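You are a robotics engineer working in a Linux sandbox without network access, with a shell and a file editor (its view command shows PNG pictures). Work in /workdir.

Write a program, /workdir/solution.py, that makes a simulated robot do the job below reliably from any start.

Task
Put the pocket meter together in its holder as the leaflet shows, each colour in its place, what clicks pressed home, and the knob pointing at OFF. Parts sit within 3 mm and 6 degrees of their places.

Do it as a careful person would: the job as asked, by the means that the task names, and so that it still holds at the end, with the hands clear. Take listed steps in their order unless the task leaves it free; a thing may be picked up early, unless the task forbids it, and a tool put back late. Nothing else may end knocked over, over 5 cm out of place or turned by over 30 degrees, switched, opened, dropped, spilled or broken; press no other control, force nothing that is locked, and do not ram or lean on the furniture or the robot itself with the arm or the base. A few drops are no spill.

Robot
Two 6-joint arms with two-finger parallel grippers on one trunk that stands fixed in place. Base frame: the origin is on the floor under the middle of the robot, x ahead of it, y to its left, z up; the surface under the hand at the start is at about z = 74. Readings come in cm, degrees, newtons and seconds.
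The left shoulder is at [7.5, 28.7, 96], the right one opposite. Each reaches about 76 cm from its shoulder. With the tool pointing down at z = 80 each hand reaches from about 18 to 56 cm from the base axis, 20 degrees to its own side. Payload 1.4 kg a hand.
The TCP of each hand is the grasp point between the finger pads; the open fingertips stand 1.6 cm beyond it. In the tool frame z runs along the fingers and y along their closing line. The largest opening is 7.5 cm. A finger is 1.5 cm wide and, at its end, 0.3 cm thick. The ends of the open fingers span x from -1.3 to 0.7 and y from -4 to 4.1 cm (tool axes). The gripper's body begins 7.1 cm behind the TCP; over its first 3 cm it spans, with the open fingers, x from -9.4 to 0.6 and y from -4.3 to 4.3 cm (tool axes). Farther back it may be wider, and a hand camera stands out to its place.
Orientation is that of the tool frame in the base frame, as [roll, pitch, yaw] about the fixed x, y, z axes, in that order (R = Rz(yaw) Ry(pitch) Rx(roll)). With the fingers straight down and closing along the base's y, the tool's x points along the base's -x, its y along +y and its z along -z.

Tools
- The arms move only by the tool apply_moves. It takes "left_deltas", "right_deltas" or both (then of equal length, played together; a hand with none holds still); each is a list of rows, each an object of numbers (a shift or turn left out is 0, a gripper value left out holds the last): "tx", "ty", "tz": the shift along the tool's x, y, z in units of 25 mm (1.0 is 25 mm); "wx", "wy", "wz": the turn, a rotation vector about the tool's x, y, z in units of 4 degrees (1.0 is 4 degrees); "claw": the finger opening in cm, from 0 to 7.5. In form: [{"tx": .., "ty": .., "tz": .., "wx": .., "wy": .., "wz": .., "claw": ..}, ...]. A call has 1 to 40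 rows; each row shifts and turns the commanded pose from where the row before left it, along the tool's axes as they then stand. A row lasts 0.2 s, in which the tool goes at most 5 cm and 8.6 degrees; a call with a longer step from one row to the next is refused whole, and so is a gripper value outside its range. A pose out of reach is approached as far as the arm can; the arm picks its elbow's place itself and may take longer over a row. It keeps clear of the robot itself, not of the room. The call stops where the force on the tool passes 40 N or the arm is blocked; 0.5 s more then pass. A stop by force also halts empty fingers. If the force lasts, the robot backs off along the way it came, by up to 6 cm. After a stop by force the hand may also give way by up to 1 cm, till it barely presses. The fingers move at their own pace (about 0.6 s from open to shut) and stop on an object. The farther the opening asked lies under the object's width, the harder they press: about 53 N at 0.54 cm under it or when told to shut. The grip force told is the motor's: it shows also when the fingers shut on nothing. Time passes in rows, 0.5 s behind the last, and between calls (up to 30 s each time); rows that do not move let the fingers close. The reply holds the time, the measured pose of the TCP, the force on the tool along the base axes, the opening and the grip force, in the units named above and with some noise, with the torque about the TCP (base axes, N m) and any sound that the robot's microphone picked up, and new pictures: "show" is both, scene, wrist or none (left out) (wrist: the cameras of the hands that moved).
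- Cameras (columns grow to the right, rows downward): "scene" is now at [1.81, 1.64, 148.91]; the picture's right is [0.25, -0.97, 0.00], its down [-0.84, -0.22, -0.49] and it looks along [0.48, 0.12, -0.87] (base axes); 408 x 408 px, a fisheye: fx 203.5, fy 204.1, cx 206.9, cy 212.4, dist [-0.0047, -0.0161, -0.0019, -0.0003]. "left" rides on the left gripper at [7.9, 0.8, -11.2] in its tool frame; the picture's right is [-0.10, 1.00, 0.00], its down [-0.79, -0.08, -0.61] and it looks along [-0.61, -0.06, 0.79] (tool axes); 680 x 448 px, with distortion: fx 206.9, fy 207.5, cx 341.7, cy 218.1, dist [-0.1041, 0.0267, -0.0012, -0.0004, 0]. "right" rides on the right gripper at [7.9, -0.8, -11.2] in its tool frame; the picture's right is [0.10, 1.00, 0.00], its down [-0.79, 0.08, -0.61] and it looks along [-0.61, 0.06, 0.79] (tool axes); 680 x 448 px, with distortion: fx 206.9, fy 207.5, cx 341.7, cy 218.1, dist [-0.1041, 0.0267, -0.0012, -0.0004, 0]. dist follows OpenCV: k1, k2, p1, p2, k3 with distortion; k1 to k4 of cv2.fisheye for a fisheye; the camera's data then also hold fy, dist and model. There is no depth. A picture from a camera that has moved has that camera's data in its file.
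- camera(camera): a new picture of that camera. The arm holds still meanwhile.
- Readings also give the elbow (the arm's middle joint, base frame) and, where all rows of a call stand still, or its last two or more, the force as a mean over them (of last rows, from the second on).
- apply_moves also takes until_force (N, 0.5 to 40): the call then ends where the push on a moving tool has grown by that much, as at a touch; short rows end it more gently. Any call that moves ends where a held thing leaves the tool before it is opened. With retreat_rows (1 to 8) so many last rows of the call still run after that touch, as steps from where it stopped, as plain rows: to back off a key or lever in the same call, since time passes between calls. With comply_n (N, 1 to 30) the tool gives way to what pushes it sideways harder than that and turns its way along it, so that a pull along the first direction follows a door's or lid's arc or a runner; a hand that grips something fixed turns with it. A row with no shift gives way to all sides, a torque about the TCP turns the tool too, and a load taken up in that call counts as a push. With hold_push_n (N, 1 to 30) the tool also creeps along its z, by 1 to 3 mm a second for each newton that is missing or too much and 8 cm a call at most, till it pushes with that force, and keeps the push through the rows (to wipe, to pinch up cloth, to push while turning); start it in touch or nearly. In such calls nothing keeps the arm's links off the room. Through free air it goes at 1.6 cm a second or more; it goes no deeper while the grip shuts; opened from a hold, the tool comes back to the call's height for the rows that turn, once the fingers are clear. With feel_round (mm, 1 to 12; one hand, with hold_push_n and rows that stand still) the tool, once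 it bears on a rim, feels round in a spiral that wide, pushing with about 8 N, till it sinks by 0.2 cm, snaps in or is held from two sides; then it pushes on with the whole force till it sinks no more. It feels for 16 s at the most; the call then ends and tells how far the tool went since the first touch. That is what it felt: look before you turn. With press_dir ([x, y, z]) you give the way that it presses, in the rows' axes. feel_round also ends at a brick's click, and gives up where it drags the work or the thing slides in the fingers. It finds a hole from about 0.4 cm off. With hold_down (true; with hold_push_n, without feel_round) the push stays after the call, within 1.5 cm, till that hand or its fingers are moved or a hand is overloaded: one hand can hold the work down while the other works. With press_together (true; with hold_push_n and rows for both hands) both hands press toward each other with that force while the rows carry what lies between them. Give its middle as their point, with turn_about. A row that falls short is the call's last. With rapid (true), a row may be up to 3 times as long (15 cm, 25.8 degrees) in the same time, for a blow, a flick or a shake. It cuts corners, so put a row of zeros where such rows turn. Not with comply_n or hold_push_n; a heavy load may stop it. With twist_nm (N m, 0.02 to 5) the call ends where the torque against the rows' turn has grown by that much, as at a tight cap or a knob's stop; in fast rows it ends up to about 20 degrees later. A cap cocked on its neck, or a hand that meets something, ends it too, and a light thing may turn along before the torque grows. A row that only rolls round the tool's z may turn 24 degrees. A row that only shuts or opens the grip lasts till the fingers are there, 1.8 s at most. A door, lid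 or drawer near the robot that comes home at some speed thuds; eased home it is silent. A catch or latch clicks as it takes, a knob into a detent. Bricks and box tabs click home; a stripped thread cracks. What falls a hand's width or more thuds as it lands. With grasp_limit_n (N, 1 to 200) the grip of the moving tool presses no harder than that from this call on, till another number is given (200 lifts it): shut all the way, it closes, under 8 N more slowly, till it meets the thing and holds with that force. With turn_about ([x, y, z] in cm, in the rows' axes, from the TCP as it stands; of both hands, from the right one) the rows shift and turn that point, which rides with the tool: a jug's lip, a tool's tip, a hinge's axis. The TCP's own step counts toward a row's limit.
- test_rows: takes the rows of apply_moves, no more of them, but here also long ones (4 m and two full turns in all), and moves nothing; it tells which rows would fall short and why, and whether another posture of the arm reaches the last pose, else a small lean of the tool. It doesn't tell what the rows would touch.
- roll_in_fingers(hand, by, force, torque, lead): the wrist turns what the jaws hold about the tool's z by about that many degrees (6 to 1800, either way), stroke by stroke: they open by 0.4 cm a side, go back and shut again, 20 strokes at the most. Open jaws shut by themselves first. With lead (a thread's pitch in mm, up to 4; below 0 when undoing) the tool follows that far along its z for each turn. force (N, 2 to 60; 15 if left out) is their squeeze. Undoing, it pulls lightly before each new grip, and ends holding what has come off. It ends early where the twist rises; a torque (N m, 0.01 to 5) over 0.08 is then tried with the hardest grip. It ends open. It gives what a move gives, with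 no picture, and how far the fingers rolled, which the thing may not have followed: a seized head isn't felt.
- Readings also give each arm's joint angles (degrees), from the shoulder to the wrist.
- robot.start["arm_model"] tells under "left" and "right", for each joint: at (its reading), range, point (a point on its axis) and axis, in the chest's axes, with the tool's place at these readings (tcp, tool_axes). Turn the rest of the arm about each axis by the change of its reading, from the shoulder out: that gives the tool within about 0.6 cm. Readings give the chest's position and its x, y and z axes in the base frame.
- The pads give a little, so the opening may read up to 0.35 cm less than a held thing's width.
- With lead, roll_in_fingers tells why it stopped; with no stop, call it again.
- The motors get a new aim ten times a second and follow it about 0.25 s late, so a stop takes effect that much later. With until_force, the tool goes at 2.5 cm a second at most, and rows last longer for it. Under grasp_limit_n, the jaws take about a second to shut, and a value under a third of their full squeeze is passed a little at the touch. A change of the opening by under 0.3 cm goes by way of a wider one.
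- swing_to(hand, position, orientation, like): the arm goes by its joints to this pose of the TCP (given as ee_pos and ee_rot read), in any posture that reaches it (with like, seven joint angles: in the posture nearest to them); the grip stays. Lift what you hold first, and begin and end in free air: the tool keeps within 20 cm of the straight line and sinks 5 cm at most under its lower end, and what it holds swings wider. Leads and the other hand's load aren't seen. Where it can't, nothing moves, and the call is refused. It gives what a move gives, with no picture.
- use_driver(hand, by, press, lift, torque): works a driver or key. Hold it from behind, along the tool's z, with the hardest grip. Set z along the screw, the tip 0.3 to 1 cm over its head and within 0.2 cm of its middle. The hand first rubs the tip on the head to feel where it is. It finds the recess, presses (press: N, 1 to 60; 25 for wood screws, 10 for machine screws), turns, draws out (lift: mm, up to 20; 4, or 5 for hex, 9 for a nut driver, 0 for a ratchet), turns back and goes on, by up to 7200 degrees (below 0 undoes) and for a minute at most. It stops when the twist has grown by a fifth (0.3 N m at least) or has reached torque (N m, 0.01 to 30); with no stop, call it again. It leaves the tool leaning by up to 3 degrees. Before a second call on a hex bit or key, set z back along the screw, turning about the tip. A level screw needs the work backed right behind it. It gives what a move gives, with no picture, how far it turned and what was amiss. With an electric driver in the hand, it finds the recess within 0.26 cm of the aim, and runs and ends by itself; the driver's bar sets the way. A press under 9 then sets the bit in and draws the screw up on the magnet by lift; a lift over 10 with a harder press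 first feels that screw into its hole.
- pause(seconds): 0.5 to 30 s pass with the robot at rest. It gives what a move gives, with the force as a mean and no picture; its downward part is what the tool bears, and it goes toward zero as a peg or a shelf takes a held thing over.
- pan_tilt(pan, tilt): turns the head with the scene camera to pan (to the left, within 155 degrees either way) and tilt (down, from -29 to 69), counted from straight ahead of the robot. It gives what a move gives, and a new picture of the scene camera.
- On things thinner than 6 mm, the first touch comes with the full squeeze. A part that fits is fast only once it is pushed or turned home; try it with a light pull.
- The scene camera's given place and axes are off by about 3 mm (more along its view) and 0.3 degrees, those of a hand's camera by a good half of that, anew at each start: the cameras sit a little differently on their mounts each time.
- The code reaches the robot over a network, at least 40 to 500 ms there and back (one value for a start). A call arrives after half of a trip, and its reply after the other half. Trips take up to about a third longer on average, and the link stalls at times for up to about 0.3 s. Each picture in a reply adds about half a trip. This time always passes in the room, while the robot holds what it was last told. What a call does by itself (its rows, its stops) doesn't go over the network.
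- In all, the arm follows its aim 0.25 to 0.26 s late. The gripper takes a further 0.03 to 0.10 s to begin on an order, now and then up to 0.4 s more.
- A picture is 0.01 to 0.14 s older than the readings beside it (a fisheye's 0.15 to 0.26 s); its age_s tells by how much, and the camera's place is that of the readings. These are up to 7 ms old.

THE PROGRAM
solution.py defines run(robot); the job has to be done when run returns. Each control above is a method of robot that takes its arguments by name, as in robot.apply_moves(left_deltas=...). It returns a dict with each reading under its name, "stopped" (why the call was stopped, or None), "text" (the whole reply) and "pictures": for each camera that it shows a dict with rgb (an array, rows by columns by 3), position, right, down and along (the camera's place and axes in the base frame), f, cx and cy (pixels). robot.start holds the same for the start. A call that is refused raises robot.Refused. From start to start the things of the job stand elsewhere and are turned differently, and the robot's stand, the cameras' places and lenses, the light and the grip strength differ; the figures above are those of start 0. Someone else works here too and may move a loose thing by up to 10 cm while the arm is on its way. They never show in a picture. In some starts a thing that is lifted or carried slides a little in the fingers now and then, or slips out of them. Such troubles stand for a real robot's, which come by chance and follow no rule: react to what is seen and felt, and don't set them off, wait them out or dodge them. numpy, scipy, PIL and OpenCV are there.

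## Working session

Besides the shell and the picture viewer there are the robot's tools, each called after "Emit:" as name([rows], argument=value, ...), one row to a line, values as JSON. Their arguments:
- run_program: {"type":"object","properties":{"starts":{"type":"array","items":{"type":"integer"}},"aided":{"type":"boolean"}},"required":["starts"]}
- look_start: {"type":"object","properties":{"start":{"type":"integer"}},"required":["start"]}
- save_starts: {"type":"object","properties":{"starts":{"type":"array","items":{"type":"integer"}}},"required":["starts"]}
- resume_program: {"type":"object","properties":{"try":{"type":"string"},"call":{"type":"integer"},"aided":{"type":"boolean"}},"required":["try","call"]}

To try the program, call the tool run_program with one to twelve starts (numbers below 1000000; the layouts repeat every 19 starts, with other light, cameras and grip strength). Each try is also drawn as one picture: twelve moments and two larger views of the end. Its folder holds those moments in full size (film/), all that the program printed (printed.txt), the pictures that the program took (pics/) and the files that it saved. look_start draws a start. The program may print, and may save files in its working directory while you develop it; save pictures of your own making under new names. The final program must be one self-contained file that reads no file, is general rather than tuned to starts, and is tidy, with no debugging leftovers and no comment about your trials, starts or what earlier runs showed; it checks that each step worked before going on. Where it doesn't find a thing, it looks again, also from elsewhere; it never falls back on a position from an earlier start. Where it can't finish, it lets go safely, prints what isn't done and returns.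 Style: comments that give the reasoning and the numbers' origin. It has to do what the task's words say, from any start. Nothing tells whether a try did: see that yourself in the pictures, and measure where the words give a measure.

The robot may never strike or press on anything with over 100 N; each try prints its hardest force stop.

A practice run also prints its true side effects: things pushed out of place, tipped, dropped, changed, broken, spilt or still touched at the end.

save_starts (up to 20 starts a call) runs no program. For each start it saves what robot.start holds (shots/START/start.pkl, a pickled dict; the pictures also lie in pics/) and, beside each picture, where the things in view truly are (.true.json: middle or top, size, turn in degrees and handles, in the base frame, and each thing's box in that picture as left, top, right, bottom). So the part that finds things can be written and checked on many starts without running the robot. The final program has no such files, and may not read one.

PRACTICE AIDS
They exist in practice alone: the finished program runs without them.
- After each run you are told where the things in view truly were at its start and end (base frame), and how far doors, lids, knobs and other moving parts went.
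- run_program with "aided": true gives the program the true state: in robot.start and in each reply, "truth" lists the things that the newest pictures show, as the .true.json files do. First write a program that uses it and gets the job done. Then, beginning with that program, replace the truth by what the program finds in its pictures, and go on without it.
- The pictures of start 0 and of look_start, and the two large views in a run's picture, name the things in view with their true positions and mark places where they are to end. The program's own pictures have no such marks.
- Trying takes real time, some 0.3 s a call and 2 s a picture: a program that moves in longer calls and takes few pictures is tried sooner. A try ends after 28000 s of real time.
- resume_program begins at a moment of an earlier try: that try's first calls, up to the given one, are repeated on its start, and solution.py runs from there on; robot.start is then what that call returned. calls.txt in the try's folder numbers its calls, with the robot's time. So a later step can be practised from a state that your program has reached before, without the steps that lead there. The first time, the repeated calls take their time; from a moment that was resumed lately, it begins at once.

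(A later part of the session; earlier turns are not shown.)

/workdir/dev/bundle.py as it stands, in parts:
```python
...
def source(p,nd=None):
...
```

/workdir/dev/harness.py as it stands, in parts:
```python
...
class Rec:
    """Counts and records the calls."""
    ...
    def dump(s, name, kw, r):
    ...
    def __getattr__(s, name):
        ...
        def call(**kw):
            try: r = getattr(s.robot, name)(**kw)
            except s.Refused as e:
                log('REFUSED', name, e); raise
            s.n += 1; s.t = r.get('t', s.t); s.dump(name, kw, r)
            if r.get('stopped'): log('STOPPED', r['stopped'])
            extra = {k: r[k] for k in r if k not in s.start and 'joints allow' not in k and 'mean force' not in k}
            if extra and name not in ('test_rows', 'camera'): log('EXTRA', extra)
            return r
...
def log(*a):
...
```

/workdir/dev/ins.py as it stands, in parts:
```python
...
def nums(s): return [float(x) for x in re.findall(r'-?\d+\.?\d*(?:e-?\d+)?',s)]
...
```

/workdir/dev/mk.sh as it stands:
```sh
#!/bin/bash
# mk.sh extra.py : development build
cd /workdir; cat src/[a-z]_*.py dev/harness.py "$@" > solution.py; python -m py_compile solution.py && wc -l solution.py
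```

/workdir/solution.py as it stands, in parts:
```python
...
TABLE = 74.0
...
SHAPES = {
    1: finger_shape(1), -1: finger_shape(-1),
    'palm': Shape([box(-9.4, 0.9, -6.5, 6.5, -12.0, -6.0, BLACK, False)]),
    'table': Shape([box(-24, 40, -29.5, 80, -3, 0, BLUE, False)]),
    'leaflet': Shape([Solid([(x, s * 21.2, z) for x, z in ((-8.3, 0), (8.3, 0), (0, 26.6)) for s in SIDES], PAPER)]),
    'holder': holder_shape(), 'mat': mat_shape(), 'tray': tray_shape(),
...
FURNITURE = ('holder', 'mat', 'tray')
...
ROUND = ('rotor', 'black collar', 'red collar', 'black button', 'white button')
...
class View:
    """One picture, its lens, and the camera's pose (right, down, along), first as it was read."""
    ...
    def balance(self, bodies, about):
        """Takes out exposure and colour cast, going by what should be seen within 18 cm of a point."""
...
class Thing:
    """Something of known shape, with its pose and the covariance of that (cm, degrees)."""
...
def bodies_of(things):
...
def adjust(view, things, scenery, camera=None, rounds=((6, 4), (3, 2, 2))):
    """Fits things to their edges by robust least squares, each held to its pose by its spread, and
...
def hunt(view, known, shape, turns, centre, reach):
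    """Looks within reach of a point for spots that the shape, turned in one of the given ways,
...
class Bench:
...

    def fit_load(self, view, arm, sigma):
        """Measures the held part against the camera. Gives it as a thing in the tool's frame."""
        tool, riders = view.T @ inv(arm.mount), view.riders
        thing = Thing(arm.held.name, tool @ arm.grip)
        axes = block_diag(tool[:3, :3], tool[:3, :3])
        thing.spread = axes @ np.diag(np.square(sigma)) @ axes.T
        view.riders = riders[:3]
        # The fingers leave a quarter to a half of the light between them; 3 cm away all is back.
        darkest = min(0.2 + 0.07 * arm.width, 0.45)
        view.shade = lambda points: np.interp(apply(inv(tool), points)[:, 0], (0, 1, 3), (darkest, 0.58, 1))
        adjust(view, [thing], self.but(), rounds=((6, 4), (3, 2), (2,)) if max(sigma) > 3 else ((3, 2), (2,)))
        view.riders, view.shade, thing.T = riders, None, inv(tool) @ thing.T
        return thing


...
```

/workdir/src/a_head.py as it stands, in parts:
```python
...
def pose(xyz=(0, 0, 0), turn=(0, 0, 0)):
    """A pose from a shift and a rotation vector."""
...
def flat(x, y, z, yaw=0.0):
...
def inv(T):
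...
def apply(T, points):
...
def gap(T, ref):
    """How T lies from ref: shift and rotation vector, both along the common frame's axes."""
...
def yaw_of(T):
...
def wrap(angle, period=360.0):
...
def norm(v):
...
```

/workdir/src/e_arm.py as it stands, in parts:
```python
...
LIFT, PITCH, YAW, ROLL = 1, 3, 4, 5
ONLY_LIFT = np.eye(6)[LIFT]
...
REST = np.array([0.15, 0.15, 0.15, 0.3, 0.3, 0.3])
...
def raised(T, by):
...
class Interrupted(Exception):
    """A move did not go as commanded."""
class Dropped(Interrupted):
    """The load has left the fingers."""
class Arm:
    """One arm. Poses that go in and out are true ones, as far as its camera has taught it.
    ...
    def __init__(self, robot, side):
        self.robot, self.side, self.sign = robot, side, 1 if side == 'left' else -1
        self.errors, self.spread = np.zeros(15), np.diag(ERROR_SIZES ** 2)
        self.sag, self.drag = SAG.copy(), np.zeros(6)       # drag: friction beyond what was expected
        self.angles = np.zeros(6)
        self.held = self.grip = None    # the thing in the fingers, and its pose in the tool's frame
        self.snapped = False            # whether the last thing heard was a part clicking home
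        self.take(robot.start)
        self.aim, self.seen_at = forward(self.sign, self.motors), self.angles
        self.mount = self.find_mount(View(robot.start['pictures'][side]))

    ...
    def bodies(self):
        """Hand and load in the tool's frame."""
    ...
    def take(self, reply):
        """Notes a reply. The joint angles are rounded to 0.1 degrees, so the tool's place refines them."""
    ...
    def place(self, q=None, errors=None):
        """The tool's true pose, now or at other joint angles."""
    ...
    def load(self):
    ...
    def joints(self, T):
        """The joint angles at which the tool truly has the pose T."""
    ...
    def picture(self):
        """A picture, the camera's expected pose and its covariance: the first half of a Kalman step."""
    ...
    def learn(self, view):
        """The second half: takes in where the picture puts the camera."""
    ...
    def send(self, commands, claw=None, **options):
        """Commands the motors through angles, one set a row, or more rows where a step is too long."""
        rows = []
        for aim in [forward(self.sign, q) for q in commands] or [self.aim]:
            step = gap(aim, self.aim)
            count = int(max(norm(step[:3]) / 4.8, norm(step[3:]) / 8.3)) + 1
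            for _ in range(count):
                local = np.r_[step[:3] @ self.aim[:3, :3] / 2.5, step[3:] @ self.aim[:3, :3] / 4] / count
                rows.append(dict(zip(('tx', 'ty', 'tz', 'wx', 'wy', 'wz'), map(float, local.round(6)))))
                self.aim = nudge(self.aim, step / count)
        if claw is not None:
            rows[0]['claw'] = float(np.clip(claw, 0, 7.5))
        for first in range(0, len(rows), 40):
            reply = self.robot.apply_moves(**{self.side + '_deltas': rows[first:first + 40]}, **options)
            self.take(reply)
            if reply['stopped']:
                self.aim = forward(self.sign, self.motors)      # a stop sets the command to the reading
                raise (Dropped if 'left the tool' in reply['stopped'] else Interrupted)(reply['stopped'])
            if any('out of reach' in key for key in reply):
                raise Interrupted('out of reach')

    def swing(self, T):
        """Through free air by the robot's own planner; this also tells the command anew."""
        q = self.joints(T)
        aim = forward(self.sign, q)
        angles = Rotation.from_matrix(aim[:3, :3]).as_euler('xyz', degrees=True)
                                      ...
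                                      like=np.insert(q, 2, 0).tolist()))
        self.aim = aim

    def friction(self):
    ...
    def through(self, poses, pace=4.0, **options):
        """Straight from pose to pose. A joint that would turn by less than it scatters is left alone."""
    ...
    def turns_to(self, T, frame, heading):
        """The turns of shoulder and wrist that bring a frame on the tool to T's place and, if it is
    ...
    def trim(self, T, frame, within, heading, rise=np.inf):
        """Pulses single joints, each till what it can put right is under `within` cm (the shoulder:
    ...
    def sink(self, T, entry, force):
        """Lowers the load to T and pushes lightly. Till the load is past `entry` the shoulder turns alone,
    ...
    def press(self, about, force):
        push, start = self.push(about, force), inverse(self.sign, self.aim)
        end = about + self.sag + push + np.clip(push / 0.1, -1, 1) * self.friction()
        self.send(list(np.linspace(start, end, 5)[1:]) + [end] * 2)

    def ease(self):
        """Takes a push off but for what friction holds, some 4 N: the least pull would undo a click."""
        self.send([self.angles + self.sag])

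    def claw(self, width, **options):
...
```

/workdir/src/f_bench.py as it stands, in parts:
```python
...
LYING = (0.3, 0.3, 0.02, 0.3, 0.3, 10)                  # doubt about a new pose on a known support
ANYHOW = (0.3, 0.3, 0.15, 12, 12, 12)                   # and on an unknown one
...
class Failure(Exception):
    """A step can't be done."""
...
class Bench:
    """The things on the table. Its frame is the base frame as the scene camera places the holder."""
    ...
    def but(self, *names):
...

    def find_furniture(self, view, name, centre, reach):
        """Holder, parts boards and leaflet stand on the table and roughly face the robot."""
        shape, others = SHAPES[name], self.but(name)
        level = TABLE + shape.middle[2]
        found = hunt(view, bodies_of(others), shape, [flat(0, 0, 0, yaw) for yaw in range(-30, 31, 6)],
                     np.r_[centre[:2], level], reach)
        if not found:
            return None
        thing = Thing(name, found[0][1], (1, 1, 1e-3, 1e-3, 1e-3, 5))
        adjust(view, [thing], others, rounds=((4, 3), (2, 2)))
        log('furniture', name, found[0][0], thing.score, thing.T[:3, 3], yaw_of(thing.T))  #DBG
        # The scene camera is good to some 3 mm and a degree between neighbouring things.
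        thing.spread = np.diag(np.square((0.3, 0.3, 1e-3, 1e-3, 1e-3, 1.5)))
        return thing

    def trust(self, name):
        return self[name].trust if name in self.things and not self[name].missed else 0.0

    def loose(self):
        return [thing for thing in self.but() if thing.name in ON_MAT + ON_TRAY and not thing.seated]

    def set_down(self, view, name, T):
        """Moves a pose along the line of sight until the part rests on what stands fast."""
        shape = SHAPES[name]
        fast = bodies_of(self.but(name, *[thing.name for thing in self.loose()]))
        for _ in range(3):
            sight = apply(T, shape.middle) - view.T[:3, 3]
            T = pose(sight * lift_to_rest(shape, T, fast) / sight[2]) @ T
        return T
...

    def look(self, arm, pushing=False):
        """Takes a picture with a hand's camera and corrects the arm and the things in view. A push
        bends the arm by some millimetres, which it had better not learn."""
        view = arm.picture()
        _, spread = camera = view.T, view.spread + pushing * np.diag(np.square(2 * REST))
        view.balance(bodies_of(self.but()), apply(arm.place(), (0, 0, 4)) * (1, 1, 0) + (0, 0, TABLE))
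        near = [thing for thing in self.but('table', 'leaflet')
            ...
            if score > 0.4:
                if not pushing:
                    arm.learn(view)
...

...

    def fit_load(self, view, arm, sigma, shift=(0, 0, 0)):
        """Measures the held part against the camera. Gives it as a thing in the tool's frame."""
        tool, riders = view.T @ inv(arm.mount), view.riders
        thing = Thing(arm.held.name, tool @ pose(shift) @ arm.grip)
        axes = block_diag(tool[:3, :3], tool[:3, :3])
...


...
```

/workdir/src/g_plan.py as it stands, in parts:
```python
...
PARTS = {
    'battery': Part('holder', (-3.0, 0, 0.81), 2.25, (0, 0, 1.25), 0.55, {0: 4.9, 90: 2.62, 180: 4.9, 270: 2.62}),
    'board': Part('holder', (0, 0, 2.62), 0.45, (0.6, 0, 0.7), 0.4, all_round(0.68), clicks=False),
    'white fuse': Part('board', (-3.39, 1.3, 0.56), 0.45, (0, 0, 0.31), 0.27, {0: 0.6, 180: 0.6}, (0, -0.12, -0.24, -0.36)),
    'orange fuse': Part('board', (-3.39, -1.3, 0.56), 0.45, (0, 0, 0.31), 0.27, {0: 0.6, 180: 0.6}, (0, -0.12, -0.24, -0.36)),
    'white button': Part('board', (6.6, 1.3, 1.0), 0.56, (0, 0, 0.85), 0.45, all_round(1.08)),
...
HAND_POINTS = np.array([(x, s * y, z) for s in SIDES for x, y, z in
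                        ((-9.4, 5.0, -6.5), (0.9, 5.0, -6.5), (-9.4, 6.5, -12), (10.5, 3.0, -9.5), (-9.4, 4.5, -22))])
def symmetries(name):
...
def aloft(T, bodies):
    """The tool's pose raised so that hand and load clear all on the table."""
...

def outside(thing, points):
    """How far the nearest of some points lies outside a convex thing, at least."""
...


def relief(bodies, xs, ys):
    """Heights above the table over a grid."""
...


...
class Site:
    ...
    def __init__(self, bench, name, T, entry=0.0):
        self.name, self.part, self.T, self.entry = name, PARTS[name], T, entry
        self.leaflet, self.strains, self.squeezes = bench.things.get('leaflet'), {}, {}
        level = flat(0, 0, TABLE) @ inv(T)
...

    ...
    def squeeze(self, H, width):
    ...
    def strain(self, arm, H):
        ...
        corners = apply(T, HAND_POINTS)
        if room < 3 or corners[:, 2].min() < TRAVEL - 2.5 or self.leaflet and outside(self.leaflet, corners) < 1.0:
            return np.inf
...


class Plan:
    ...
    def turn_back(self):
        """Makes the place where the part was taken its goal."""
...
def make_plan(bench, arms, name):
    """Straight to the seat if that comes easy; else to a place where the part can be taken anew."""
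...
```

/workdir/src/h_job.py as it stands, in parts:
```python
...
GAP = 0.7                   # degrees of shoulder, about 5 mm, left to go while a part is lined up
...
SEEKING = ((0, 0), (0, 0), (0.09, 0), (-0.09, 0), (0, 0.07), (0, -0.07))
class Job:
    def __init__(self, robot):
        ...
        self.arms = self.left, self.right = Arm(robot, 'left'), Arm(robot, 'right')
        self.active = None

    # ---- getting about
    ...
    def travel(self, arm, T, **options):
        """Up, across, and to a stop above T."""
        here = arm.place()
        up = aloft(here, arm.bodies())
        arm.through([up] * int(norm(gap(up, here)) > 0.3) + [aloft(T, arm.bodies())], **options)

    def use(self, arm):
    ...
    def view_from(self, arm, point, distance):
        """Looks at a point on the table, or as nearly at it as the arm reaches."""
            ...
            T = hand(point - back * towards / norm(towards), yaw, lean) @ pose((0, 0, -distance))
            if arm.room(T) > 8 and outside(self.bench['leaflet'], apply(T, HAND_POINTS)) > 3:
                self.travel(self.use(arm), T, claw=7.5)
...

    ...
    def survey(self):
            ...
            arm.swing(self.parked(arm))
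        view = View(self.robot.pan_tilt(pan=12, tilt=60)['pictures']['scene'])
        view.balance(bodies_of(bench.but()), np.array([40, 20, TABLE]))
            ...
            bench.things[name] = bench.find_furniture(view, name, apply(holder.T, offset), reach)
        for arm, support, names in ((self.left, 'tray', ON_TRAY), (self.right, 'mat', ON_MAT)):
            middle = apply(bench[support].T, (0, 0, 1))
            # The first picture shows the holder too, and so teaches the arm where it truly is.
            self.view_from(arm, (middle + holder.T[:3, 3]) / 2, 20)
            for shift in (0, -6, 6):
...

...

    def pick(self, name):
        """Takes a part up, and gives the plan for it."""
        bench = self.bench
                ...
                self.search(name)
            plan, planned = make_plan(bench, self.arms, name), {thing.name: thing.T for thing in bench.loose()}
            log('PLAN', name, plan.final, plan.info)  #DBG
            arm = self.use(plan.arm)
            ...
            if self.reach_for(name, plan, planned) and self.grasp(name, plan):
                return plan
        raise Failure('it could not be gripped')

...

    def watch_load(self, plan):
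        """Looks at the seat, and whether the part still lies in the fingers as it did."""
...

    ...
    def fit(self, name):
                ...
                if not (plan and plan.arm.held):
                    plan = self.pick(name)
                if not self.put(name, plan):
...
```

View /tmp/a.png

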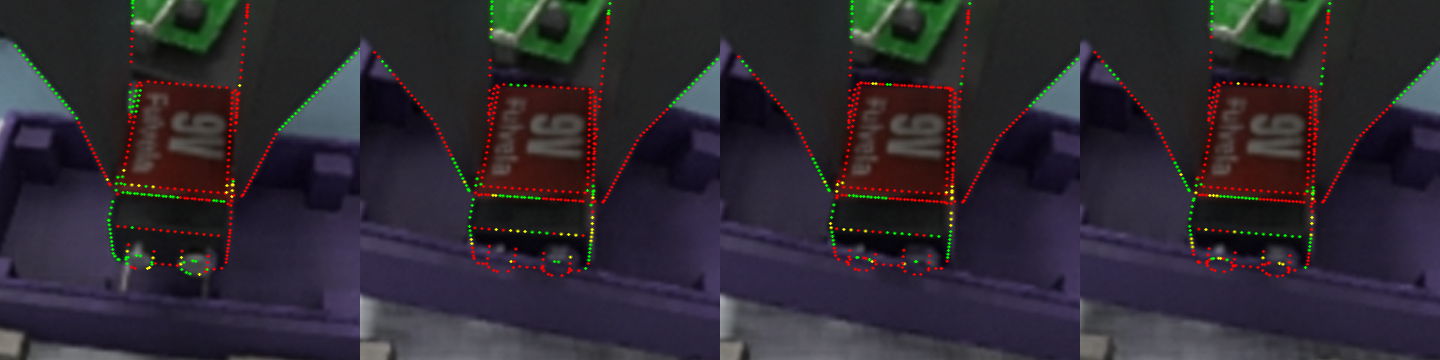

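```bash
cd /workdir; python - <<'E'
def rep(a,b,cnt=1):
    global s
    assert s.count(a)>=1,a
    s=s.replace(a,b) if cnt==0 else s.replace(a,b,cnt)
p='src/f_bench.py'; s=open(p).read()
rep("def fit_load(self, view, arm, sigma, shift=(0, 0, 0)):","def fit_load(self, view, arm, sigma):")
rep("tool @ pose(shift) @ arm.grip","tool @ arm.grip")
rep('''    def look(self, arm, pushing=False):
        """Takes a picture with a hand's camera and corrects the arm and the things in view. A push
        bends the arm by some millimetres, which it had better not learn."""
        view = arm.picture()
        _, spread = camera = view.T, view.spread + pushing * np.diag(np.square(2 * REST))
''','''    def look(self, arm, push=0):
        """Takes a picture with a hand's camera and corrects the arm and the things in view. A push
        bends the arm by about 0.25 mm a newton, which it must not learn."""
        view = arm.picture()
        view.T, spread = camera = raised(view.T, 0.025 * push), view.spread + bool(push) * np.diag(np.square(2 * REST))
''')
rep("if not pushing:","if not push:")
rep('''    def loose(self):''','''    def seated(self, name):
        return name in self.things and self[name].seated

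    def leaflet_gap(self, points):
        """How far the nearest of some points lies outside the leaflet's stand, at least."""
        if 'leaflet' not in self.things:
            return np.inf
        planes = SHAPES['leaflet'].solids[0].planes
        return (apply(inv(self['leaflet'].T), points) @ planes[:, :3].T + planes[:, 3]).max(1).min()

    def loose(self):''')
a=s.index("    def find_furniture"); b=s.index("    def trust(")
s=s[:a]+'''    def find_furniture(self, view, name, centre, reach):
        """Holder, parts boards and leaflet stand on the table and roughly face the robot."""
        shape, others = SHAPES[name], self.but(name)
        turns = [flat(0, 0, 0, yaw) for yaw in range(-30, 31, 6)]
        for merit, T in hunt(view, bodies_of(others), shape, turns, np.r_[centre[:2], TABLE + shape.middle[2]], reach)[:1]:
            thing = Thing(name, T, (1, 1, 1e-3, 1e-3, 1e-3, 5))
            adjust(view, [thing], others, rounds=((4, 3), (2, 2)))
            log('furniture', name, merit, thing.score, thing.T[:3, 3], yaw_of(thing.T))  #DBG
            if thing.score > 0.4:
                # The scene camera is good to some 3 mm and a degree between neighbouring things.
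                thing.spread = np.diag(np.square((0.3, 0.3, 1e-3, 1e-3, 1e-3, 1.5)))
                self.things[name] = thing

    def furnish(self, view):
        """Enters the furniture that a picture of the scene camera shows; tells whether that is all."""
        view.balance(bodies_of(self.but()), np.array([40, 20, TABLE]))
        if 'holder' not in self.things:
            self.find_furniture(view, 'holder', np.array([45, 8]), 22)
        if 'holder' in self.things:
            holder = self['holder']
            holder.spread, self['table'].T = 1e-6 * np.eye(6), holder.T
            # The parts boards lie to the holder's right and left, and the leaflet stands behind it.
            for name, side, reach in (('mat', (-3, -17, 0), 12), ('tray', (-3, 17, 0), 12), ('leaflet', (29, 4, 0), 20)):
                if name not in self.things:
                    self.find_furniture(view, name, apply(holder.T, side), reach)
        return all(name in self.things for name in FURNITURE + ('leaflet',))

'''+s[b:]
open(p,'w').write(s)

p='src/g_plan.py'; s=open(p).read()
a=s.index("def outside("); b=s.index("def relief(")
s=s[:a]+s[b:]
rep("self.leaflet, self.strains, self.squeezes = bench.things.get('leaflet'), {}, {}","self.bench, self.strains, self.squeezes = bench, {}, {}")
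rep("self.leaflet and outside(self.leaflet, corners) < 1.0","self.bench.leaflet_gap(corners) < 1.0")
open(p,'w').write(s)

p='src/e_arm.py'; s=open(p).read()
rep('''        self.take(robot.start)
''','''        self.astray = False             # whether the robot's command may differ from self.aim
        self.take(robot.start)
''')
rep('''            if any('out of reach' in key for key in reply):
                raise Interrupted('out of reach')
''','''            if not self.astray and any('out of reach' in key for key in reply):
                self.astray = True
                raise Interrupted('a pose was out of reach')
''')
rep('''        self.aim = aim
''','''        self.aim, self.astray = aim, False
''')
rep('''        self.send(list(np.linspace(start, end, 5)[1:]) + [end] * 2)
''','''        try:
            self.send(list(np.linspace(start, end, 5)[1:]) + [end] * 2)
        except Interrupted:     # the jolt of a part that shoots home may stop the call
            if self.astray:
                raise
''')
open(p,'w').write(s)

p='src/h_job.py'; s=open(p).read()
rep('''        self.active = None
''','''        self.active = self.plan = None
''')
rep('''        arm.through([up] * int(''','''        if arm.astray:
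            arm.through([up])
            arm.swing(up)
        arm.through([up] * int(''')
rep("norm(gap(up, here)) > 0.3","norm(gap(up, arm.place())) > 0.3")
rep('''        here = arm.place()
        up = aloft(here, arm.bodies())
''','''        up = aloft(arm.place(), arm.bodies())
''')
rep("outside(self.bench['leaflet'], apply(T, HAND_POINTS)) > 3","self.bench.leaflet_gap(apply(T, HAND_POINTS)) > 3")
a=s.index("        view = View(self.robot.pan_tilt"); b=s.index("        for arm, support, names")
s=s[:a]+'''        for pan, tilt in ((12, 60), (12, 48), (-10, 60), (35, 60)):
            if bench.furnish(View(self.robot.pan_tilt(pan=pan, tilt=tilt)['pictures']['scene'])):
                break
        if not all(name in bench.things for name in FURNITURE):
            raise Failure('the holder or a parts board is nowhere to be seen')
'''+s[b:]
rep("(middle + holder.T[:3, 3]) / 2","(middle + bench['holder'].T[:3, 3]) / 2")
a=s.index("    def watch_load"); s=s[:a]+'''    def watch_load(self, plan, push=0):
        """Looks at the seat, and whether the part still lies in the fingers as it did. Gives its pose."""
        bench, arm = self.bench, plan.arm
        if arm.width < plan.width - 0.3:
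            raise Dropped('the fingers are empty')
        view = bench.look(arm, push)
        if not view:
            return raised(arm.load(), 0.025 * push)
        # Only a big part shows its tilt well.
        tilt = 6 if arm.held.shape.radius > 1.8 else 1.5
        steady = bench.fit_load(view, arm, (0.02, 0.01, 0.01, 0.2, 0.3, 0.5))
        slid = bench.fit_load(view, arm, (0.2, 0.02, 0.4, 0.5, tilt, 3))
        log('  load', steady.score, gap(steady.T, arm.grip), slid.score, gap(slid.T, arm.grip), 'SLID' * (slid.score > max(1.2 * steady.score, 0.45)))  #DBG
        arm.grip = (slid if slid.score > max(1.2 * steady.score, 0.45) else steady).T
        return view.T @ inv(arm.mount) @ arm.grip

    def goal(self, name, plan):
        part = PARTS[name]
        return self.bench[part.base].T @ part.seat @ plan.spin if plan.final else plan.goal

    def line_up(self, name, plan, offset):
        """Brings the load to where a turn of the shoulder alone takes it into the mouth of its seat.
        The seats forgive about 1 mm; the demands ease as the tries go on."""
        arm = plan.arm
        for slack in np.linspace(1, 2, 6) * (1 if plan.final else 2):
            heading = 30 if name in ROUND else np.degrees(0.04 * slack / arm.held.shape.radius)
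            mouth = pose(offset) @ raised(self.goal(name, plan), plan.target.entry)
            turns, shifts = arm.turns_to(mouth, arm.grip, heading)
            if abs(turns[LIFT] - GAP - 0.1) > 0.5 or np.abs(turns[PITCH:]).max() > 1.5:
                arm.through([arm.place(arm.joints(mouth @ inv(arm.grip)) - GAP * ONLY_LIFT)], 2.0)
            elif turns[ROLL] or shifts[PITCH:].max() > 0.05 * slack:
                arm.trim(mouth, arm.grip, 0.035 * slack, heading)
            else:
                return
            self.watch_load(plan)

    def insert(self, name, plan, offset):
        """One try at the seat; tells whether the part went home."""
        arm, part = plan.arm, PARTS[name]
        self.line_up(name, plan, offset)
        goal, arm.snapped = pose(offset) @ self.goal(name, plan), False
        state = lambda tag: log('  ' + tag, gap(arm.load(), goal), arm.reply[arm.side + '_contact_force'], arm.width, arm.snapped)  #DBG
        home = arm.sink(goal, plan.target.entry, 3 if plan.final else 1)
        state('in')  #DBG
        if not plan.final:
            return gap(arm.load(), goal)[2] < 0.3
        if not part.clicks:
            return self.height(name, plan, 3) < 0.17
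        # The stiffest catches take 12 N. Not every click is heard, so the camera has the last word.
        for force in (7, 12, 17, 24):
            if not arm.snapped:
                arm.press(home, force)
                state(f'press{force}')  #DBG
            if not arm.snapped:
                height = self.height(name, plan, force)
                if height > min(part.entry, 0.68) - 0.13:       # on the rim; the battery's ribs are 0.68 high
                    return False
                arm.snapped = arm.snapped or height < {7: -np.inf, 12: 0.06, 17: 0.12, 24: 0.2}[force]
        arm.ease()
        return arm.snapped

    def height(self, name, plan, push):
        height = gap(self.watch_load(plan, push), self.goal(name, plan))[2]
        log('  height', height)  #DBG
        return height

    def put(self, name, plan):
        """Takes the held part to its goal and leaves it there. Tells whether it got there."""
        arm = plan.arm
        self.travel(arm, self.goal(name, plan) @ inv(arm.grip))
        for x, y in SEEKING:
            self.watch_load(plan)
            tool = arm.place()
            if self.insert(name, plan, (x * tool[:3, 0] + y * tool[:3, 1]) * (1, 1, 0)):
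                self.release(name, plan)
                return True
            arm.through([raised(arm.place(), self.goal(name, plan)[2, 3] + plan.target.entry + 0.7 - arm.load()[2, 3])], 1.0)
        return False

    def let_go(self, arm):
        """Enters the load as lying where the hand has it."""
        thing, thing.T = arm.held, arm.load()
        arm.held, self.bench.things[thing.name] = None, thing
        thing.spread = np.diag(np.square(LYING))
        return thing

    def release(self, name, plan):
        """Opens as far as the neighbours allow, draws back, and looks whether the part sits."""
        bench, arm, part = self.bench, plan.arm, PARTS[name]
        spare = next((s for s in (1.0, 0.7, 0.45) if plan.target.squeeze(part.tool(*plan.grip), plan.width + s) <= 3), 0.3)
        thing = self.let_go(arm)
        thing.T, thing.seated = self.goal(name, plan), plan.final
        if plan.final:
            thing.spread = np.diag(np.square((0.06, 0.06, 0.06, 0.5, 0.5, 1e-3 if name in ROUND else 1.5)))
        arm.claw(plan.width + spare)
        arm.through([raised(arm.place(), 1.5), raised(arm.place(), 3.5)], 1.0)
        view = bench.look(arm)
        if plan.final and view:
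            self.check_seat(view, name, self.goal(name, plan))
        if part.clicks and not arm.snapped:     # it was heard coming loose again
            thing.seated = False

    def check_seat(self, view, name, seat):
        """Counts a part as loose if a picture shows it clearly better some 3 mm off its seat."""
        thing = self.bench[name]
        home, seen = Thing(name, seat, (0.04, 0.04, 0.04, 0.3, 0.3, 1)), Thing(name, thing.T, (0.1, 0.1, 0.3, 4, 4, 4))
        for guess in (home, seen):
            adjust(view, [guess], self.bench.but(name), rounds=((5, 3), (2, 2)))
        log('SEAT', name, self.active.snapped, home.score, home.points, gap(home.T, seat), seen.score, gap(seen.T, seat))  #DBG
        off = np.linalg.norm(apply(seen.T, seen.shape.points) - apply(seat, seen.shape.points), axis=1).max()
        if thing.missed or off > 0.3 and seen.score > home.score + 0.1 or home.points > 25 and home.score < 0.25:
            log('NOT SEATED', name)  #DBG
            thing.T, thing.spread, thing.seated = seen.T, np.diag(np.square(ANYHOW)), False

    # ---- the whole

    def fit(self, name):
        """Gets a part home, and starts anew from wherever it is when that goes wrong."""
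        for _ in range(12):
            if self.bench.seated(name):
                return
            try:
                if not self.active.held:
                    self.plan = self.pick(name)
                if not self.put(name, self.plan):
                    log('BACK', name)  #DBG
                    self.plan.turn_back()
            except (Interrupted, self.robot.Refused) as trouble:
                log('INTERRUPTED', name, trouble)  #DBG
                if isinstance(trouble, Dropped) and self.active.held:
                    self.let_go(self.active).missed = True
        if not self.bench.seated(name):
            raise Failure('it would not go home')

    def inspect(self):
        """A last look from above at the front shell and at what sits on it, the knob's arrow included."""
        bench = self.bench
        view = self.view_from(self.active, bench['front shell'].T[:3, 3], 8)
        for name, part in PARTS.items():
            if view and 'front shell' in (name, part.base):
                self.check_seat(view, name, bench[part.base].T @ part.seat)

    def retire(self):
        """Sets down what is still held, where it was taken, and takes the hands away."""
        arm = self.active
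        with contextlib.suppress(Interrupted, self.robot.Refused):
            if arm and arm.held:
                self.travel(arm, self.plan.source.T @ inv(arm.grip))
                arm.through([self.plan.source.T @ inv(arm.grip)], 0.6, until_force=8)
        with contextlib.suppress(Interrupted, self.robot.Refused):
            if arm and arm.held:
                arm.claw(arm.width + 0.6)
                self.let_go(arm)
            self.use(None)


def run(robot):
    job = Job(robot)
    step = 'looking round'
    try:
        job.survey()
        for step in PARTS:
            job.fit(step)
        job.inspect()
        for step in PARTS:
            if PARTS[step].base == 'front shell':
                job.fit(step)
    except (Failure, Interrupted, robot.Refused) as trouble:
        print(f'Stopped at {step}: {trouble}.')
    job.retire()
    missing = [name for name in PARTS if not job.bench.seated(name)]
    print('Not in place: ' + ', '.join(missing) + '.' if missing else 'The meter is together, with the knob at OFF.')
'''
rep('''    def pick(self, name):
        """Takes a part up, and gives the plan for it."""''','''    def pick(self, name):
        """Takes a part up, and sets the plan for it."""''')
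rep('''            plan, planned = make_plan(bench, self.arms, name), {thing.name: thing.T for thing in bench.loose()}
''','''            plan = self.plan = make_plan(bench, self.arms, name)
            planned = {thing.name: thing.T for thing in bench.loose()}
''')
rep('''                return plan
''','''                return
''')
rep("self.plan = self.pick(name)","self.pick(name)")
open(p,'w').write(s)
s=open('src/a_head.py').read(); s='import contextlib\n'+s; open('src/a_head.py','w').write(s)
E
cat > dev/main.py <<'E'


def snapshot(job, tag):
    def thing(t): return {k: v for k, v in t.__dict__.items() if k != 'shape'}
    arms = [{k: (thing(v) if k == 'held' and v else v) for k, v in a.__dict__.items() if k not in ('robot', 'reply')} for a in job.arms]
    pickle.dump((REC.n, {k: thing(t) for k, t in job.bench.things.items()}, arms, job.active and job.active.side), open(f'state_{tag}.pkl', 'wb'))
    log('SNAP', tag, 'call', REC.n)
def restore(robot, path):
    n, things, arms, active = pickle.load(open(path, 'rb'))
    def thing(d):
        t = Thing(d['name'], d['T']); t.__dict__.update(d); return t
    job = RealJob.__new__(RealJob); job.robot = robot; robot.n = n; job.bench = Bench(); job.bench.things = {k: thing(d) for k, d in things.items()}
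    job.arms = []; job.plan = None
    for d in arms:
        a = Arm.__new__(Arm); a.__dict__.update(d); a.robot = robot; a.held = a.held and thing(a.held); job.arms.append(a)
    job.left, job.right = job.arms; job.active = active and getattr(job, active); job.survey = lambda: None
    return job
RealJob, real_run, real_fit = Job, run, Job.fit
def dev_fit(job, name):
    if not job.bench.seated(name):
        if list(PARTS).index(name) >= CFG.get('upto', 99): raise Failure('upto')
        snapshot(job, name.replace(' ', '_'))
    real_fit(job, name)
Job.fit = dev_fit
def run(robot):
    global REC, CFG, Job
    REC = robot = Rec(robot)
    CFG = json.load(open('/workdir/dev/cfg.json')) if os.path.exists('/workdir/dev/cfg.json') else {}
    if CFG.get('state'):
        class Job(RealJob):
            def __new__(cls, robot): return restore(robot, CFG['state'])
    try:
        real_run(robot)
    except Exception:
        log(traceback.format_exc()); print(traceback.format_exc()[-400:])
E
sed -i "s/if 'joints allow' not in k/XX/; s/and 'mean force' not in k}/and 'mean force' not in k and k != 'stops so far'}/" dev/harness.py; cat dev/ins.py; grep -h furniture runs/01[4-7]*/log.txt | awk '{print $5,$7}' | sort | tr '\n' ';'; bash dev/mk.sh dev/main.py; python -m pyflakes solution.py 2>&1 | head
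```

```text
import re,sys,glob
def nums(s): return [float(x) for x in re.findall(r'-?\d+\.?\d*(?:e-?\d+)?',s)]
rows={}
for d in sorted(glob.glob(f'/workdir/runs/{sys.argv[1]}*')):
    cur=None
    for l in open(d+'/log.txt'):
        b=l.split(']',1)[1].strip() if l.startswith('[') else ''
        if b.startswith('PLAN'):
            name=re.match(r'PLAN (.*?) (True|False)',b); cur=[d.split('start')[1]+'@'+l.split()[0][1:], b.split("'")[1][0]+re.search(r"'lean', (-?\d+)",b).group(1)]; n=name.group(1)+('' if name.group(2)=='True' else ' relay'); k=c=lk=0; rows.setdefault(n,[]).append(cur)
        elif not cur: continue
        elif b.startswith('follow'): k+=1
        elif b.startswith('load'): lk+=1; cur.append('SLID') if 'SLID' in b else 0
        elif b.startswith('shut'): cur.append(f'{k}m|'); k=0
        elif re.match(r'(in|press\d+) \[',b):
            tag=b.split(' [')[0]; v=nums(b.split('[')[1])
            cur.append((f'{k}m{lk}l({v[0]*10:.1f},{v[1]*10:.1f},{v[2]*10:.1f})' if tag=='in' else 'p'+tag[5:]+f'({v[2]*10:.1f})')+('*' if b.endswith('True') else '')); k=lk=0
        elif b.startswith('SEAT'):
            p=b.split('['); v=nums(p[2]); cur.append(f'S{nums(p[0])[0]}/{nums(p[1].split("]")[1])[0]}({v[0]*10:.1f},{v[1]*10:.1f},{v[2]*10:.1f};{v[3]:.0f},{v[4]:.0f})')
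        elif re.match('NOT|BACK|INTERR|STOPPED|REFUS',b) or "'pop" in b or 'thud' in b: cur.append('<'+b[:60]+'>')
for n,r in rows.items():
    if len(sys.argv)>2 and not re.search(sys.argv[2],n): continue
    print('==',n)
    for c in r: print(' ',' '.join(c).replace('0.','.'))
holder 0.83;holder 0.84;holder 0.84;holder 0.84;holder 0.85;holder 0.86;holder 0.86;holder 0.87;holder 0.88;holder 0.89;leaflet 0.71;leaflet 0.71;leaflet 0.71;leaflet 0.74;leaflet 0.74;leaflet 0.84;leaflet 0.9;leaflet 0.91;leaflet 0.91;leaflet 0.94;mat 0.74;mat 0.75;mat 0.77;mat 0.77;mat 0.78;mat 0.8;mat 0.8;mat 0.81;mat 0.82;mat 0.82;tray 0.55;tray 0.56;tray 0.57;tray 0.58;tray 0.6;tray 0.65;tray 0.66;tray 0.7;tray 0.71;tray 0.76;1716 solution.py
python3.13: No module named pyflakes
```

```bash
cd /workdir; python - <<'E'
def rep(a,b,cnt=1):
    global s
    assert s.count(a)>=1,a
    s=s.replace(a,b) if cnt==0 else s.replace(a,b,cnt)
p='src/h_job.py'; s=open(p).read()
rep('''    def check_seat(self, view, name, seat):
        """Counts a part as loose if a picture shows it clearly better some 3 mm off its seat."""
        thing = self.bench[name]
''','''    def check_seat(self, view, name):
        """Counts a part as loose if a picture shows it clearly better 3 mm off its seat, or not at all."""
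        thing, seat = self.bench[name], self.bench[PARTS[name].base].T @ PARTS[name].seat
        turn = yaw_of(inv(seat) @ thing.T)
        seat = seat @ flat(0, 0, 0, turn - wrap(turn, symmetries(name).step))
''')
rep("self.check_seat(view, name, self.goal(name, plan))","self.check_seat(view, name)")
rep("self.check_seat(view, name, bench[part.base].T @ part.seat)","self.check_seat(view, name)")
rep("if thing.missed or off","if off")
open(p,'w').write(s)
p='dev/ins.py'; s=open(p).read()
rep("        elif b.startswith('SEAT'):","        elif b.startswith('height'): cur.append(f'h{nums(b)[0]*10:.1f}'); lk=0\n        elif b.startswith('SEAT'):")
open(p,'w').write(s)
E
bash dev/mk.sh dev/main.py; cat dev/cfg.json; rm -rf old/src018; cp -r src old/src018
```

```text
1718 solution.py
{}
```

Emit:
run_program(starts=[23,33,27])

```text
start 23: the program ran to its end; ended at 893 s after 441 calls; force stops 0; side effects: none; picture: runs/018_start23/film.png
truly, at the start (base frame, cm): meter board middle [41.2, 22.3, 77.1], turned -87.0 degrees; display block middle [42.6, -11.9, 75.5], turned 36.0 degrees; switch rotor middle [32.5, 1.1, 75.5], turned -14.0 degrees; block battery middle [41.8, -0.7, 75.6], turned -90.0 degrees; white fuse middle [25.4, -3.3, 75.9], turned -90.0 degrees; orange fuse middle [25.4, 0.7, 75.9], turned -90.0 degrees; white button middle [28.1, -7.2, 75.5], turned 160.0 degrees; black button middle [22.9, -10.5, 75.5], turned -32.0 degrees; meter front shell middle [40.8, 31.0, 75.7], turned -87.0 degrees; range knob middle [35.7, -8.3, 75.9], turned 35.0 degrees; black socket collar middle [37.8, -4.3, 75.3], turned -3.0 degrees; red socket collar middle [34.0, -4.5, 75.3], turned 77.0 degrees; meter back shell middle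 [38.5, 13.0, 75.8], turned -90.0 degrees; parts board middle [41.0, 26.8, 74.9], turned -87.0 degrees; parts board middle [33.6, -5.4, 75.0], turned -90.0 degrees; folded grey t-shirt middle [36.9, -33.7, 76.9], turned -89.0 degrees
truly, at the end (base frame, cm): meter board middle [35.8, 13.1, 78.1], turned -90.0 degrees; display block middle [42.6, -11.9, 75.5], turned 36.0 degrees; switch rotor middle [32.5, 1.1, 75.5], turned -14.0 degrees; white fuse middle [35.2, 14.4, 77.8], turned -99.0 degrees; orange fuse middle [25.4, 0.6, 75.9], turned -90.0 degrees; white button middle [28.0, -7.2, 75.5], turned 160.0 degrees; black button middle [22.9, -10.6, 75.5], turned -32.0 degrees; meter front shell middle [40.8, 31.0, 75.7], turned -87.0 degrees; range knob middle [35.6, -8.3, 75.9], turned 35.0 degrees; black socket collar middle [37.8, -4.4, 75.3], turned -3.0 degrees; red socket collar middle [34.0, -4.5, 75.3], turned 77.0 degrees; parts board middle [33.6, -5.5, 75.0], turned -90.0 degrees; meter back shell middle [38.5, 13.0, 75.8], turned -90.0 degrees; folded grey t-shirt middle [36.9, -33.7, 76.9], turned -89.0 degrees; folded grey t-shirt middle [37.6, -33.4, 74.9], turned -91.0 degrees; parts board middle [41.0, 26.8, 74.9], turned -87.0 degrees
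solution.py:1009: RuntimeWarning: invalid value encountered in matmul
  T = pose(sight * lift_to_rest(shape, T, fast) / sight[2]) @ T
solution.py:933: RuntimeWarning: Mean of empty slice.
  eye = np.r_[points.mean(0)[:2], TABLE + sense * 3000]
  ret = um.true_divide(
2, 0, 0.2) for y in (-0.2, 0, 0.2))
               ~~~~~~~~~~~~~~~~~~~~~~~~~~~~~~~~~~~~~~~~~~~~~~~~~^^
    return umr_maximum(a, axis, None, out, keepdims, initial, where)
ValueError: zero-size array to reduction operation maximum which has no identity

start 33: the program ran to its end; ended at 357 s after 168 calls; force stops 0; side effects: none; picture: runs/018_start33/film.png
truly, at the start (base frame, cm): meter board middle [38.0, 20.9, 77.1], turned -75.0 degrees; display block middle [36.1, -8.8, 75.5], turned -2.0 degrees; switch rotor middle [35.9, -0.6, 75.5], turned -91.0 degrees; block battery middle [43.2, -6.2, 75.6], turned -152.0 degrees; white fuse middle [25.7, -6.6, 75.9], turned -87.0 degrees; orange fuse middle [25.6, -2.6, 75.9], turned -87.0 degrees; white button middle [25.5, -15.2, 75.5], turned -87.0 degrees; black button middle [43.7, -16.1, 75.5], turned 151.0 degrees; meter front shell middle [35.8, 29.3, 75.7], turned -75.0 degrees; range knob middle [36.3, -13.6, 76.0], turned -87.0 degrees; black socket collar middle [30.6, -2.4, 75.3], turned -52.0 degrees; red socket collar middle [30.8, -16.8, 75.3], turned 130.0 degrees; parts board middle [34.0, -8.2, 75.0], turned -87.0 degrees; parts board middle [36.9, 25.3, 74.9], turned -75.0 degrees; meter back shell middle [43.5, 8.0, 75.8], turned -90.0 degrees; folded grey t-shirt middle [41.9, -38.7, 76.9], turned -89.0 degrees
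truly, at the end (base frame, cm): meter board middle [38.0, 20.9, 77.1], turned -75.0 degrees; display block middle [36.1, -8.8, 75.5], turned -2.0 degrees; switch rotor middle [39.8, 0.0, 75.5], turned -86.0 degrees; block battery middle [31.0, -1.0, 76.1], turned -104.0 degrees; white fuse middle [25.7, -6.6, 75.9], turned -87.0 degrees; orange fuse middle [24.9, -2.7, 75.8], turned -112.0 degrees; white button middle [25.5, -15.2, 75.5], turned -87.0 degrees; black button middle [43.7, -16.1, 75.5], turned 151.0 degrees; meter front shell middle [35.8, 29.3, 75.7], turned -75.0 degrees; range knob middle [36.3, -13.6, 76.0], turned -87.0 degrees; black socket collar middle [27.7, -1.7, 75.3], turned -73.0 degrees; red socket collar middle [30.8, -16.8, 75.3], turned 130.0 degrees; parts board middle [34.0, -8.2, 75.0], turned -87.0 degrees; meter back shell middle [43.5, 8.0, 75.8], turned -90.0 degrees; parts board middle [36.9, 25.3, 74.9], turned -75.0 degrees; pocket meter leaflet middle [68.9, 7.7, 87.3], turned -80.0 degrees
Stopped at battery: it would not go home.
Not in place: battery, board, white fuse, orange fuse, white button, black button, rotor, display, front shell, knob, black collar, red collar.

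start 27: the program ran to its end; ended at 703 s after 321 calls; force stops 0; side effects: none; picture: runs/018_start27/film.png
truly, at the start (base frame, cm): meter board middle [47.8, 17.7, 77.1], turned -91.0 degrees; display block middle [50.7, -10.3, 75.5], turned -107.0 degrees; switch rotor middle [44.1, -3.8, 75.5], turned -86.0 degrees; block battery middle [50.3, -3.6, 75.6], turned -86.0 degrees; white fuse middle [34.1, -7.4, 75.9], turned -86.0 degrees; orange fuse middle [33.8, -3.4, 75.9], turned -86.0 degrees; white button middle [40.7, -9.0, 75.5], turned 39.0 degrees; black button middle [35.5, -9.9, 75.5], turned -175.0 degrees; meter front shell middle [47.9, 26.4, 75.7], turned -91.0 degrees; range knob middle [34.4, -14.9, 75.9], turned 80.0 degrees; black socket collar middle [39.2, -14.1, 75.3], turned -86.0 degrees; red socket collar middle [40.1, -5.1, 75.3], turned -113.0 degrees; parts board middle [42.4, -8.9, 75.0], turned -86.0 degrees; parts board middle [47.9, 22.2, 74.9], turned -91.0 degrees; meter back shell middle [53.5, 8.0, 75.8], turned -90.0 degrees; folded grey t-shirt middle [51.9, -38.7, 76.9], turned -89.0 degrees
truly, at the end (base frame, cm): meter board middle [53.6, 8.0, 77.9], turned -90.0 degrees; display block middle [50.7, -10.2, 75.5], turned -107.0 degrees; switch rotor middle [44.1, -3.7, 75.5], turned -86.0 degrees; white fuse middle [50.2, 10.2, 77.1], turned -89.0 degrees; orange fuse middle [33.8, -3.4, 75.9], turned -86.0 degrees; white button middle [40.7, -9.0, 75.5], turned 39.0 degrees; black button middle [35.5, -9.9, 75.5], turned -175.0 degrees; meter front shell middle [47.9, 26.4, 75.7], turned -91.0 degrees; range knob middle [34.4, -14.8, 75.9], turned 79.0 degrees; black socket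 collar middle [39.2, -14.1, 75.3], turned -87.0 degrees; red socket collar middle [40.1, -5.1, 75.3], turned -113.0 degrees; remote control middle [39.5, -60.5, 74.8], turned -88.0 degrees; folded grey t-shirt middle [51.9, -38.7, 76.9], turned -89.0 degrees; folded grey t-shirt middle [52.6, -38.4, 74.9], turned -91.0 degrees; parts board middle [47.9, 22.2, 74.9], turned -91.0 degrees; mended tuner middle [55.4, -60.0, 74.9], turned -2.0 degrees
Stopped at white fuse: no arm can take it from where it lies.
Not in place: white fuse, orange fuse, white button, black button, rotor, display, front shell, knob, black collar, red collar.
```

```bash
cd /workdir; for s in 23 27 33; do python dev/ins.py 018_start$s | cut -c1-900; done
```

```text
== battery
  23@19 l8 6m| SLID 5m3l(.6,-.7,3.8) p7(2.6) h4.1 p12(-.2) h1.5 p17(-2.8)* S.8/.84(.3,.7,2.2;2,0)
== board
  23@46 l16 3m| 5m1l(-.3,-.0,3.9) h4.9 6m2l(1.0,.3,4.2) h5.0 6m0l(2.4,-1.0,4.4) h5.0 4m2l(-.6,.3,1.0) h1.4 S.78/.78(-.1,-.1,1.0;-0,0)
== white fuse
  23@94 l-12 5m| 5m3l(-1.0,1.0,2.3) p7(-.7) h.7 p12(-1.3) h.6 p17(-1.7) SLID h3.2 8m7l(-2.4,-5.0,7.0) p7(6.2) h7.9 8m7l(-2.4,-6.1,7.5) p7(6.3) h7.8 8m7l(-.5,-4.2,5.3) p7(4.3) h6.2 3m2l(.2,.2,4.5) p7(3.0) h3.9 3m2l(-2.8,.6,-2.7) p7(-6.1) h3.5 <BACK white fuse> 5m3l(-1.0,1.1,3.9) 5m3l(-1.5,.5,4.3) 3m2l(-.8,1.4,4.2) 4m2l(-.4,-.1,2.2)
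  23@212 l-12 7m|
  23@223 l-12 13m| 5m3l(-.8,-.2,2.9) p7(1.8) h3.6 14m3l(-1.1,-.1,3.1) p7(1.8) h3.7 4m2l(-1.2,.4,3.0) p7(1.8) h3.7 17m4l(-2.5,-.7,2.8) p7(1.6) h3.7 3m2l(-2.7,-.4,2.9) p7(1.5) h3.6 6m2l(-3.2,-.5,2.8) p7(1.5) h3.6 <BACK white fuse> 5m3l(-1.5,2.0,1.8)
  23@328 l-12 9m| 6m3l(.9,-.1,3.5) p7(2.6) h4.3 8m7l(-1.4,-5.3,3.4) p7(2.5) h4.1 6m2l(.6,.5,3.6) p7(2.3) h4.4 5m2l(-.9,.4,2.6) p7(1.1) h3.0 p12(.7) h2.8 p17(.1) h2.6 p24(-.5) h2.4 7m2l(-.6,1.0,1.9) p7(.9) h2.7 p12(.4) h2.5 p17(-.2) h2.4 p24(-.7) h2.2 7m2l(-.9,.5,1.9) p7(-.8) h.8 p12(-1.7) h.5 S.39/.56(2.1,-.1,-1.2;0,13) <NOT SEATED white fuse>
  23@430 l16
  23@432 l16
== battery
  27@16 l30 5m| 6m3l(-4.6,-1.1,5.4) p7(3.8) h6.6 4m3l(-1.7,.3,3.5) p7(1.6) SLID h5.8 12m0l(.1,.3,3.5) p7(-1.4)* S.8/.84(.3,-.3,1.1;-2,2)
== board
  27@64 l24 4m| 9m7l(-.7,-8.6,2.7) h4.7 8m7l(-2.7,-1.3,2.5) h4.6 8m7l(-.9,-8.1,2.5) h4.6 8m7l(-1.0,-9.6,2.1) h4.4 8m7l(.0,-8.1,2.3) h4.5 8m7l(-.1,-4.3,2.2) h4.4 <BACK board> 8m6l(-1.1,-.2,-1.3)
  27@186 l24
  27@192 l24 5m| 9m4l(3.3,-.4,1.1) h2.9 11m4l(-.3,.5,-1.6) h.3 S.77/.77(.1,.1,.5;-0,-0)
== white fuse
  27@234 l16 6m| 9m7l(2.4,8.8,1.1) p7(.1) h3.1 p12(-.9) h2.9 p17(-2.1) h2.8 p24(-7.8) h2.7 8m7l(3.0,8.5,1.2) p7(.2) h3.2 p12(-1.0) h3.0 p17(-2.4) h2.9 p24(-8.6) h2.8 8m7l(2.6,8.1,1.0) p7(-3.0) h-.1 p12(-4.4) h-.2 S.32/.43(-2.1,-.2,-2.1;0,0) <NOT SEATED white fuse>
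  27@316 l24
  27@318 l30
== battery
  33@16 r16
  33@22 r16
  33@28 r16 4m| 9m7l(-8.2,6.8,17.1) p7(8.5) SLID h7.2 12m7l(-3.3,7.4,9.7) p7(8.0) h11.1 SLID 8m7l(-23.1,-33.6,2.4) p7(18.2) h21.7 8m7l(-2.1,-32.1,19.7) p7(16.7) h19.6 8m7l(-23.0,-35.5,18.3) p7(9.2) SLID h16.9 <INTERRUPTED battery a pose was out of reach> <REFUSED swing_to it found no way there; nothing moved> <INTERRUPTED battery it found no way there; nothing moved> <INTERRUPTED battery a pose was out of reach> <INTERRUPTED battery a pose was out of reach> <INTERRUPTED battery a pose was out of reach> <INTERRUPTED battery a pose was out of reach> <INTERRUPTED battery a pose was out of reach> <INTERRUPTED battery a pose was out of reach> <INTERRUPTED battery a pose was out of reach> <INTERRUPTED battery a pose was out of reach> <INTERRUPTED battery a pose was out of reach> <INTERRUPTED battery a pose was out of reach>
```

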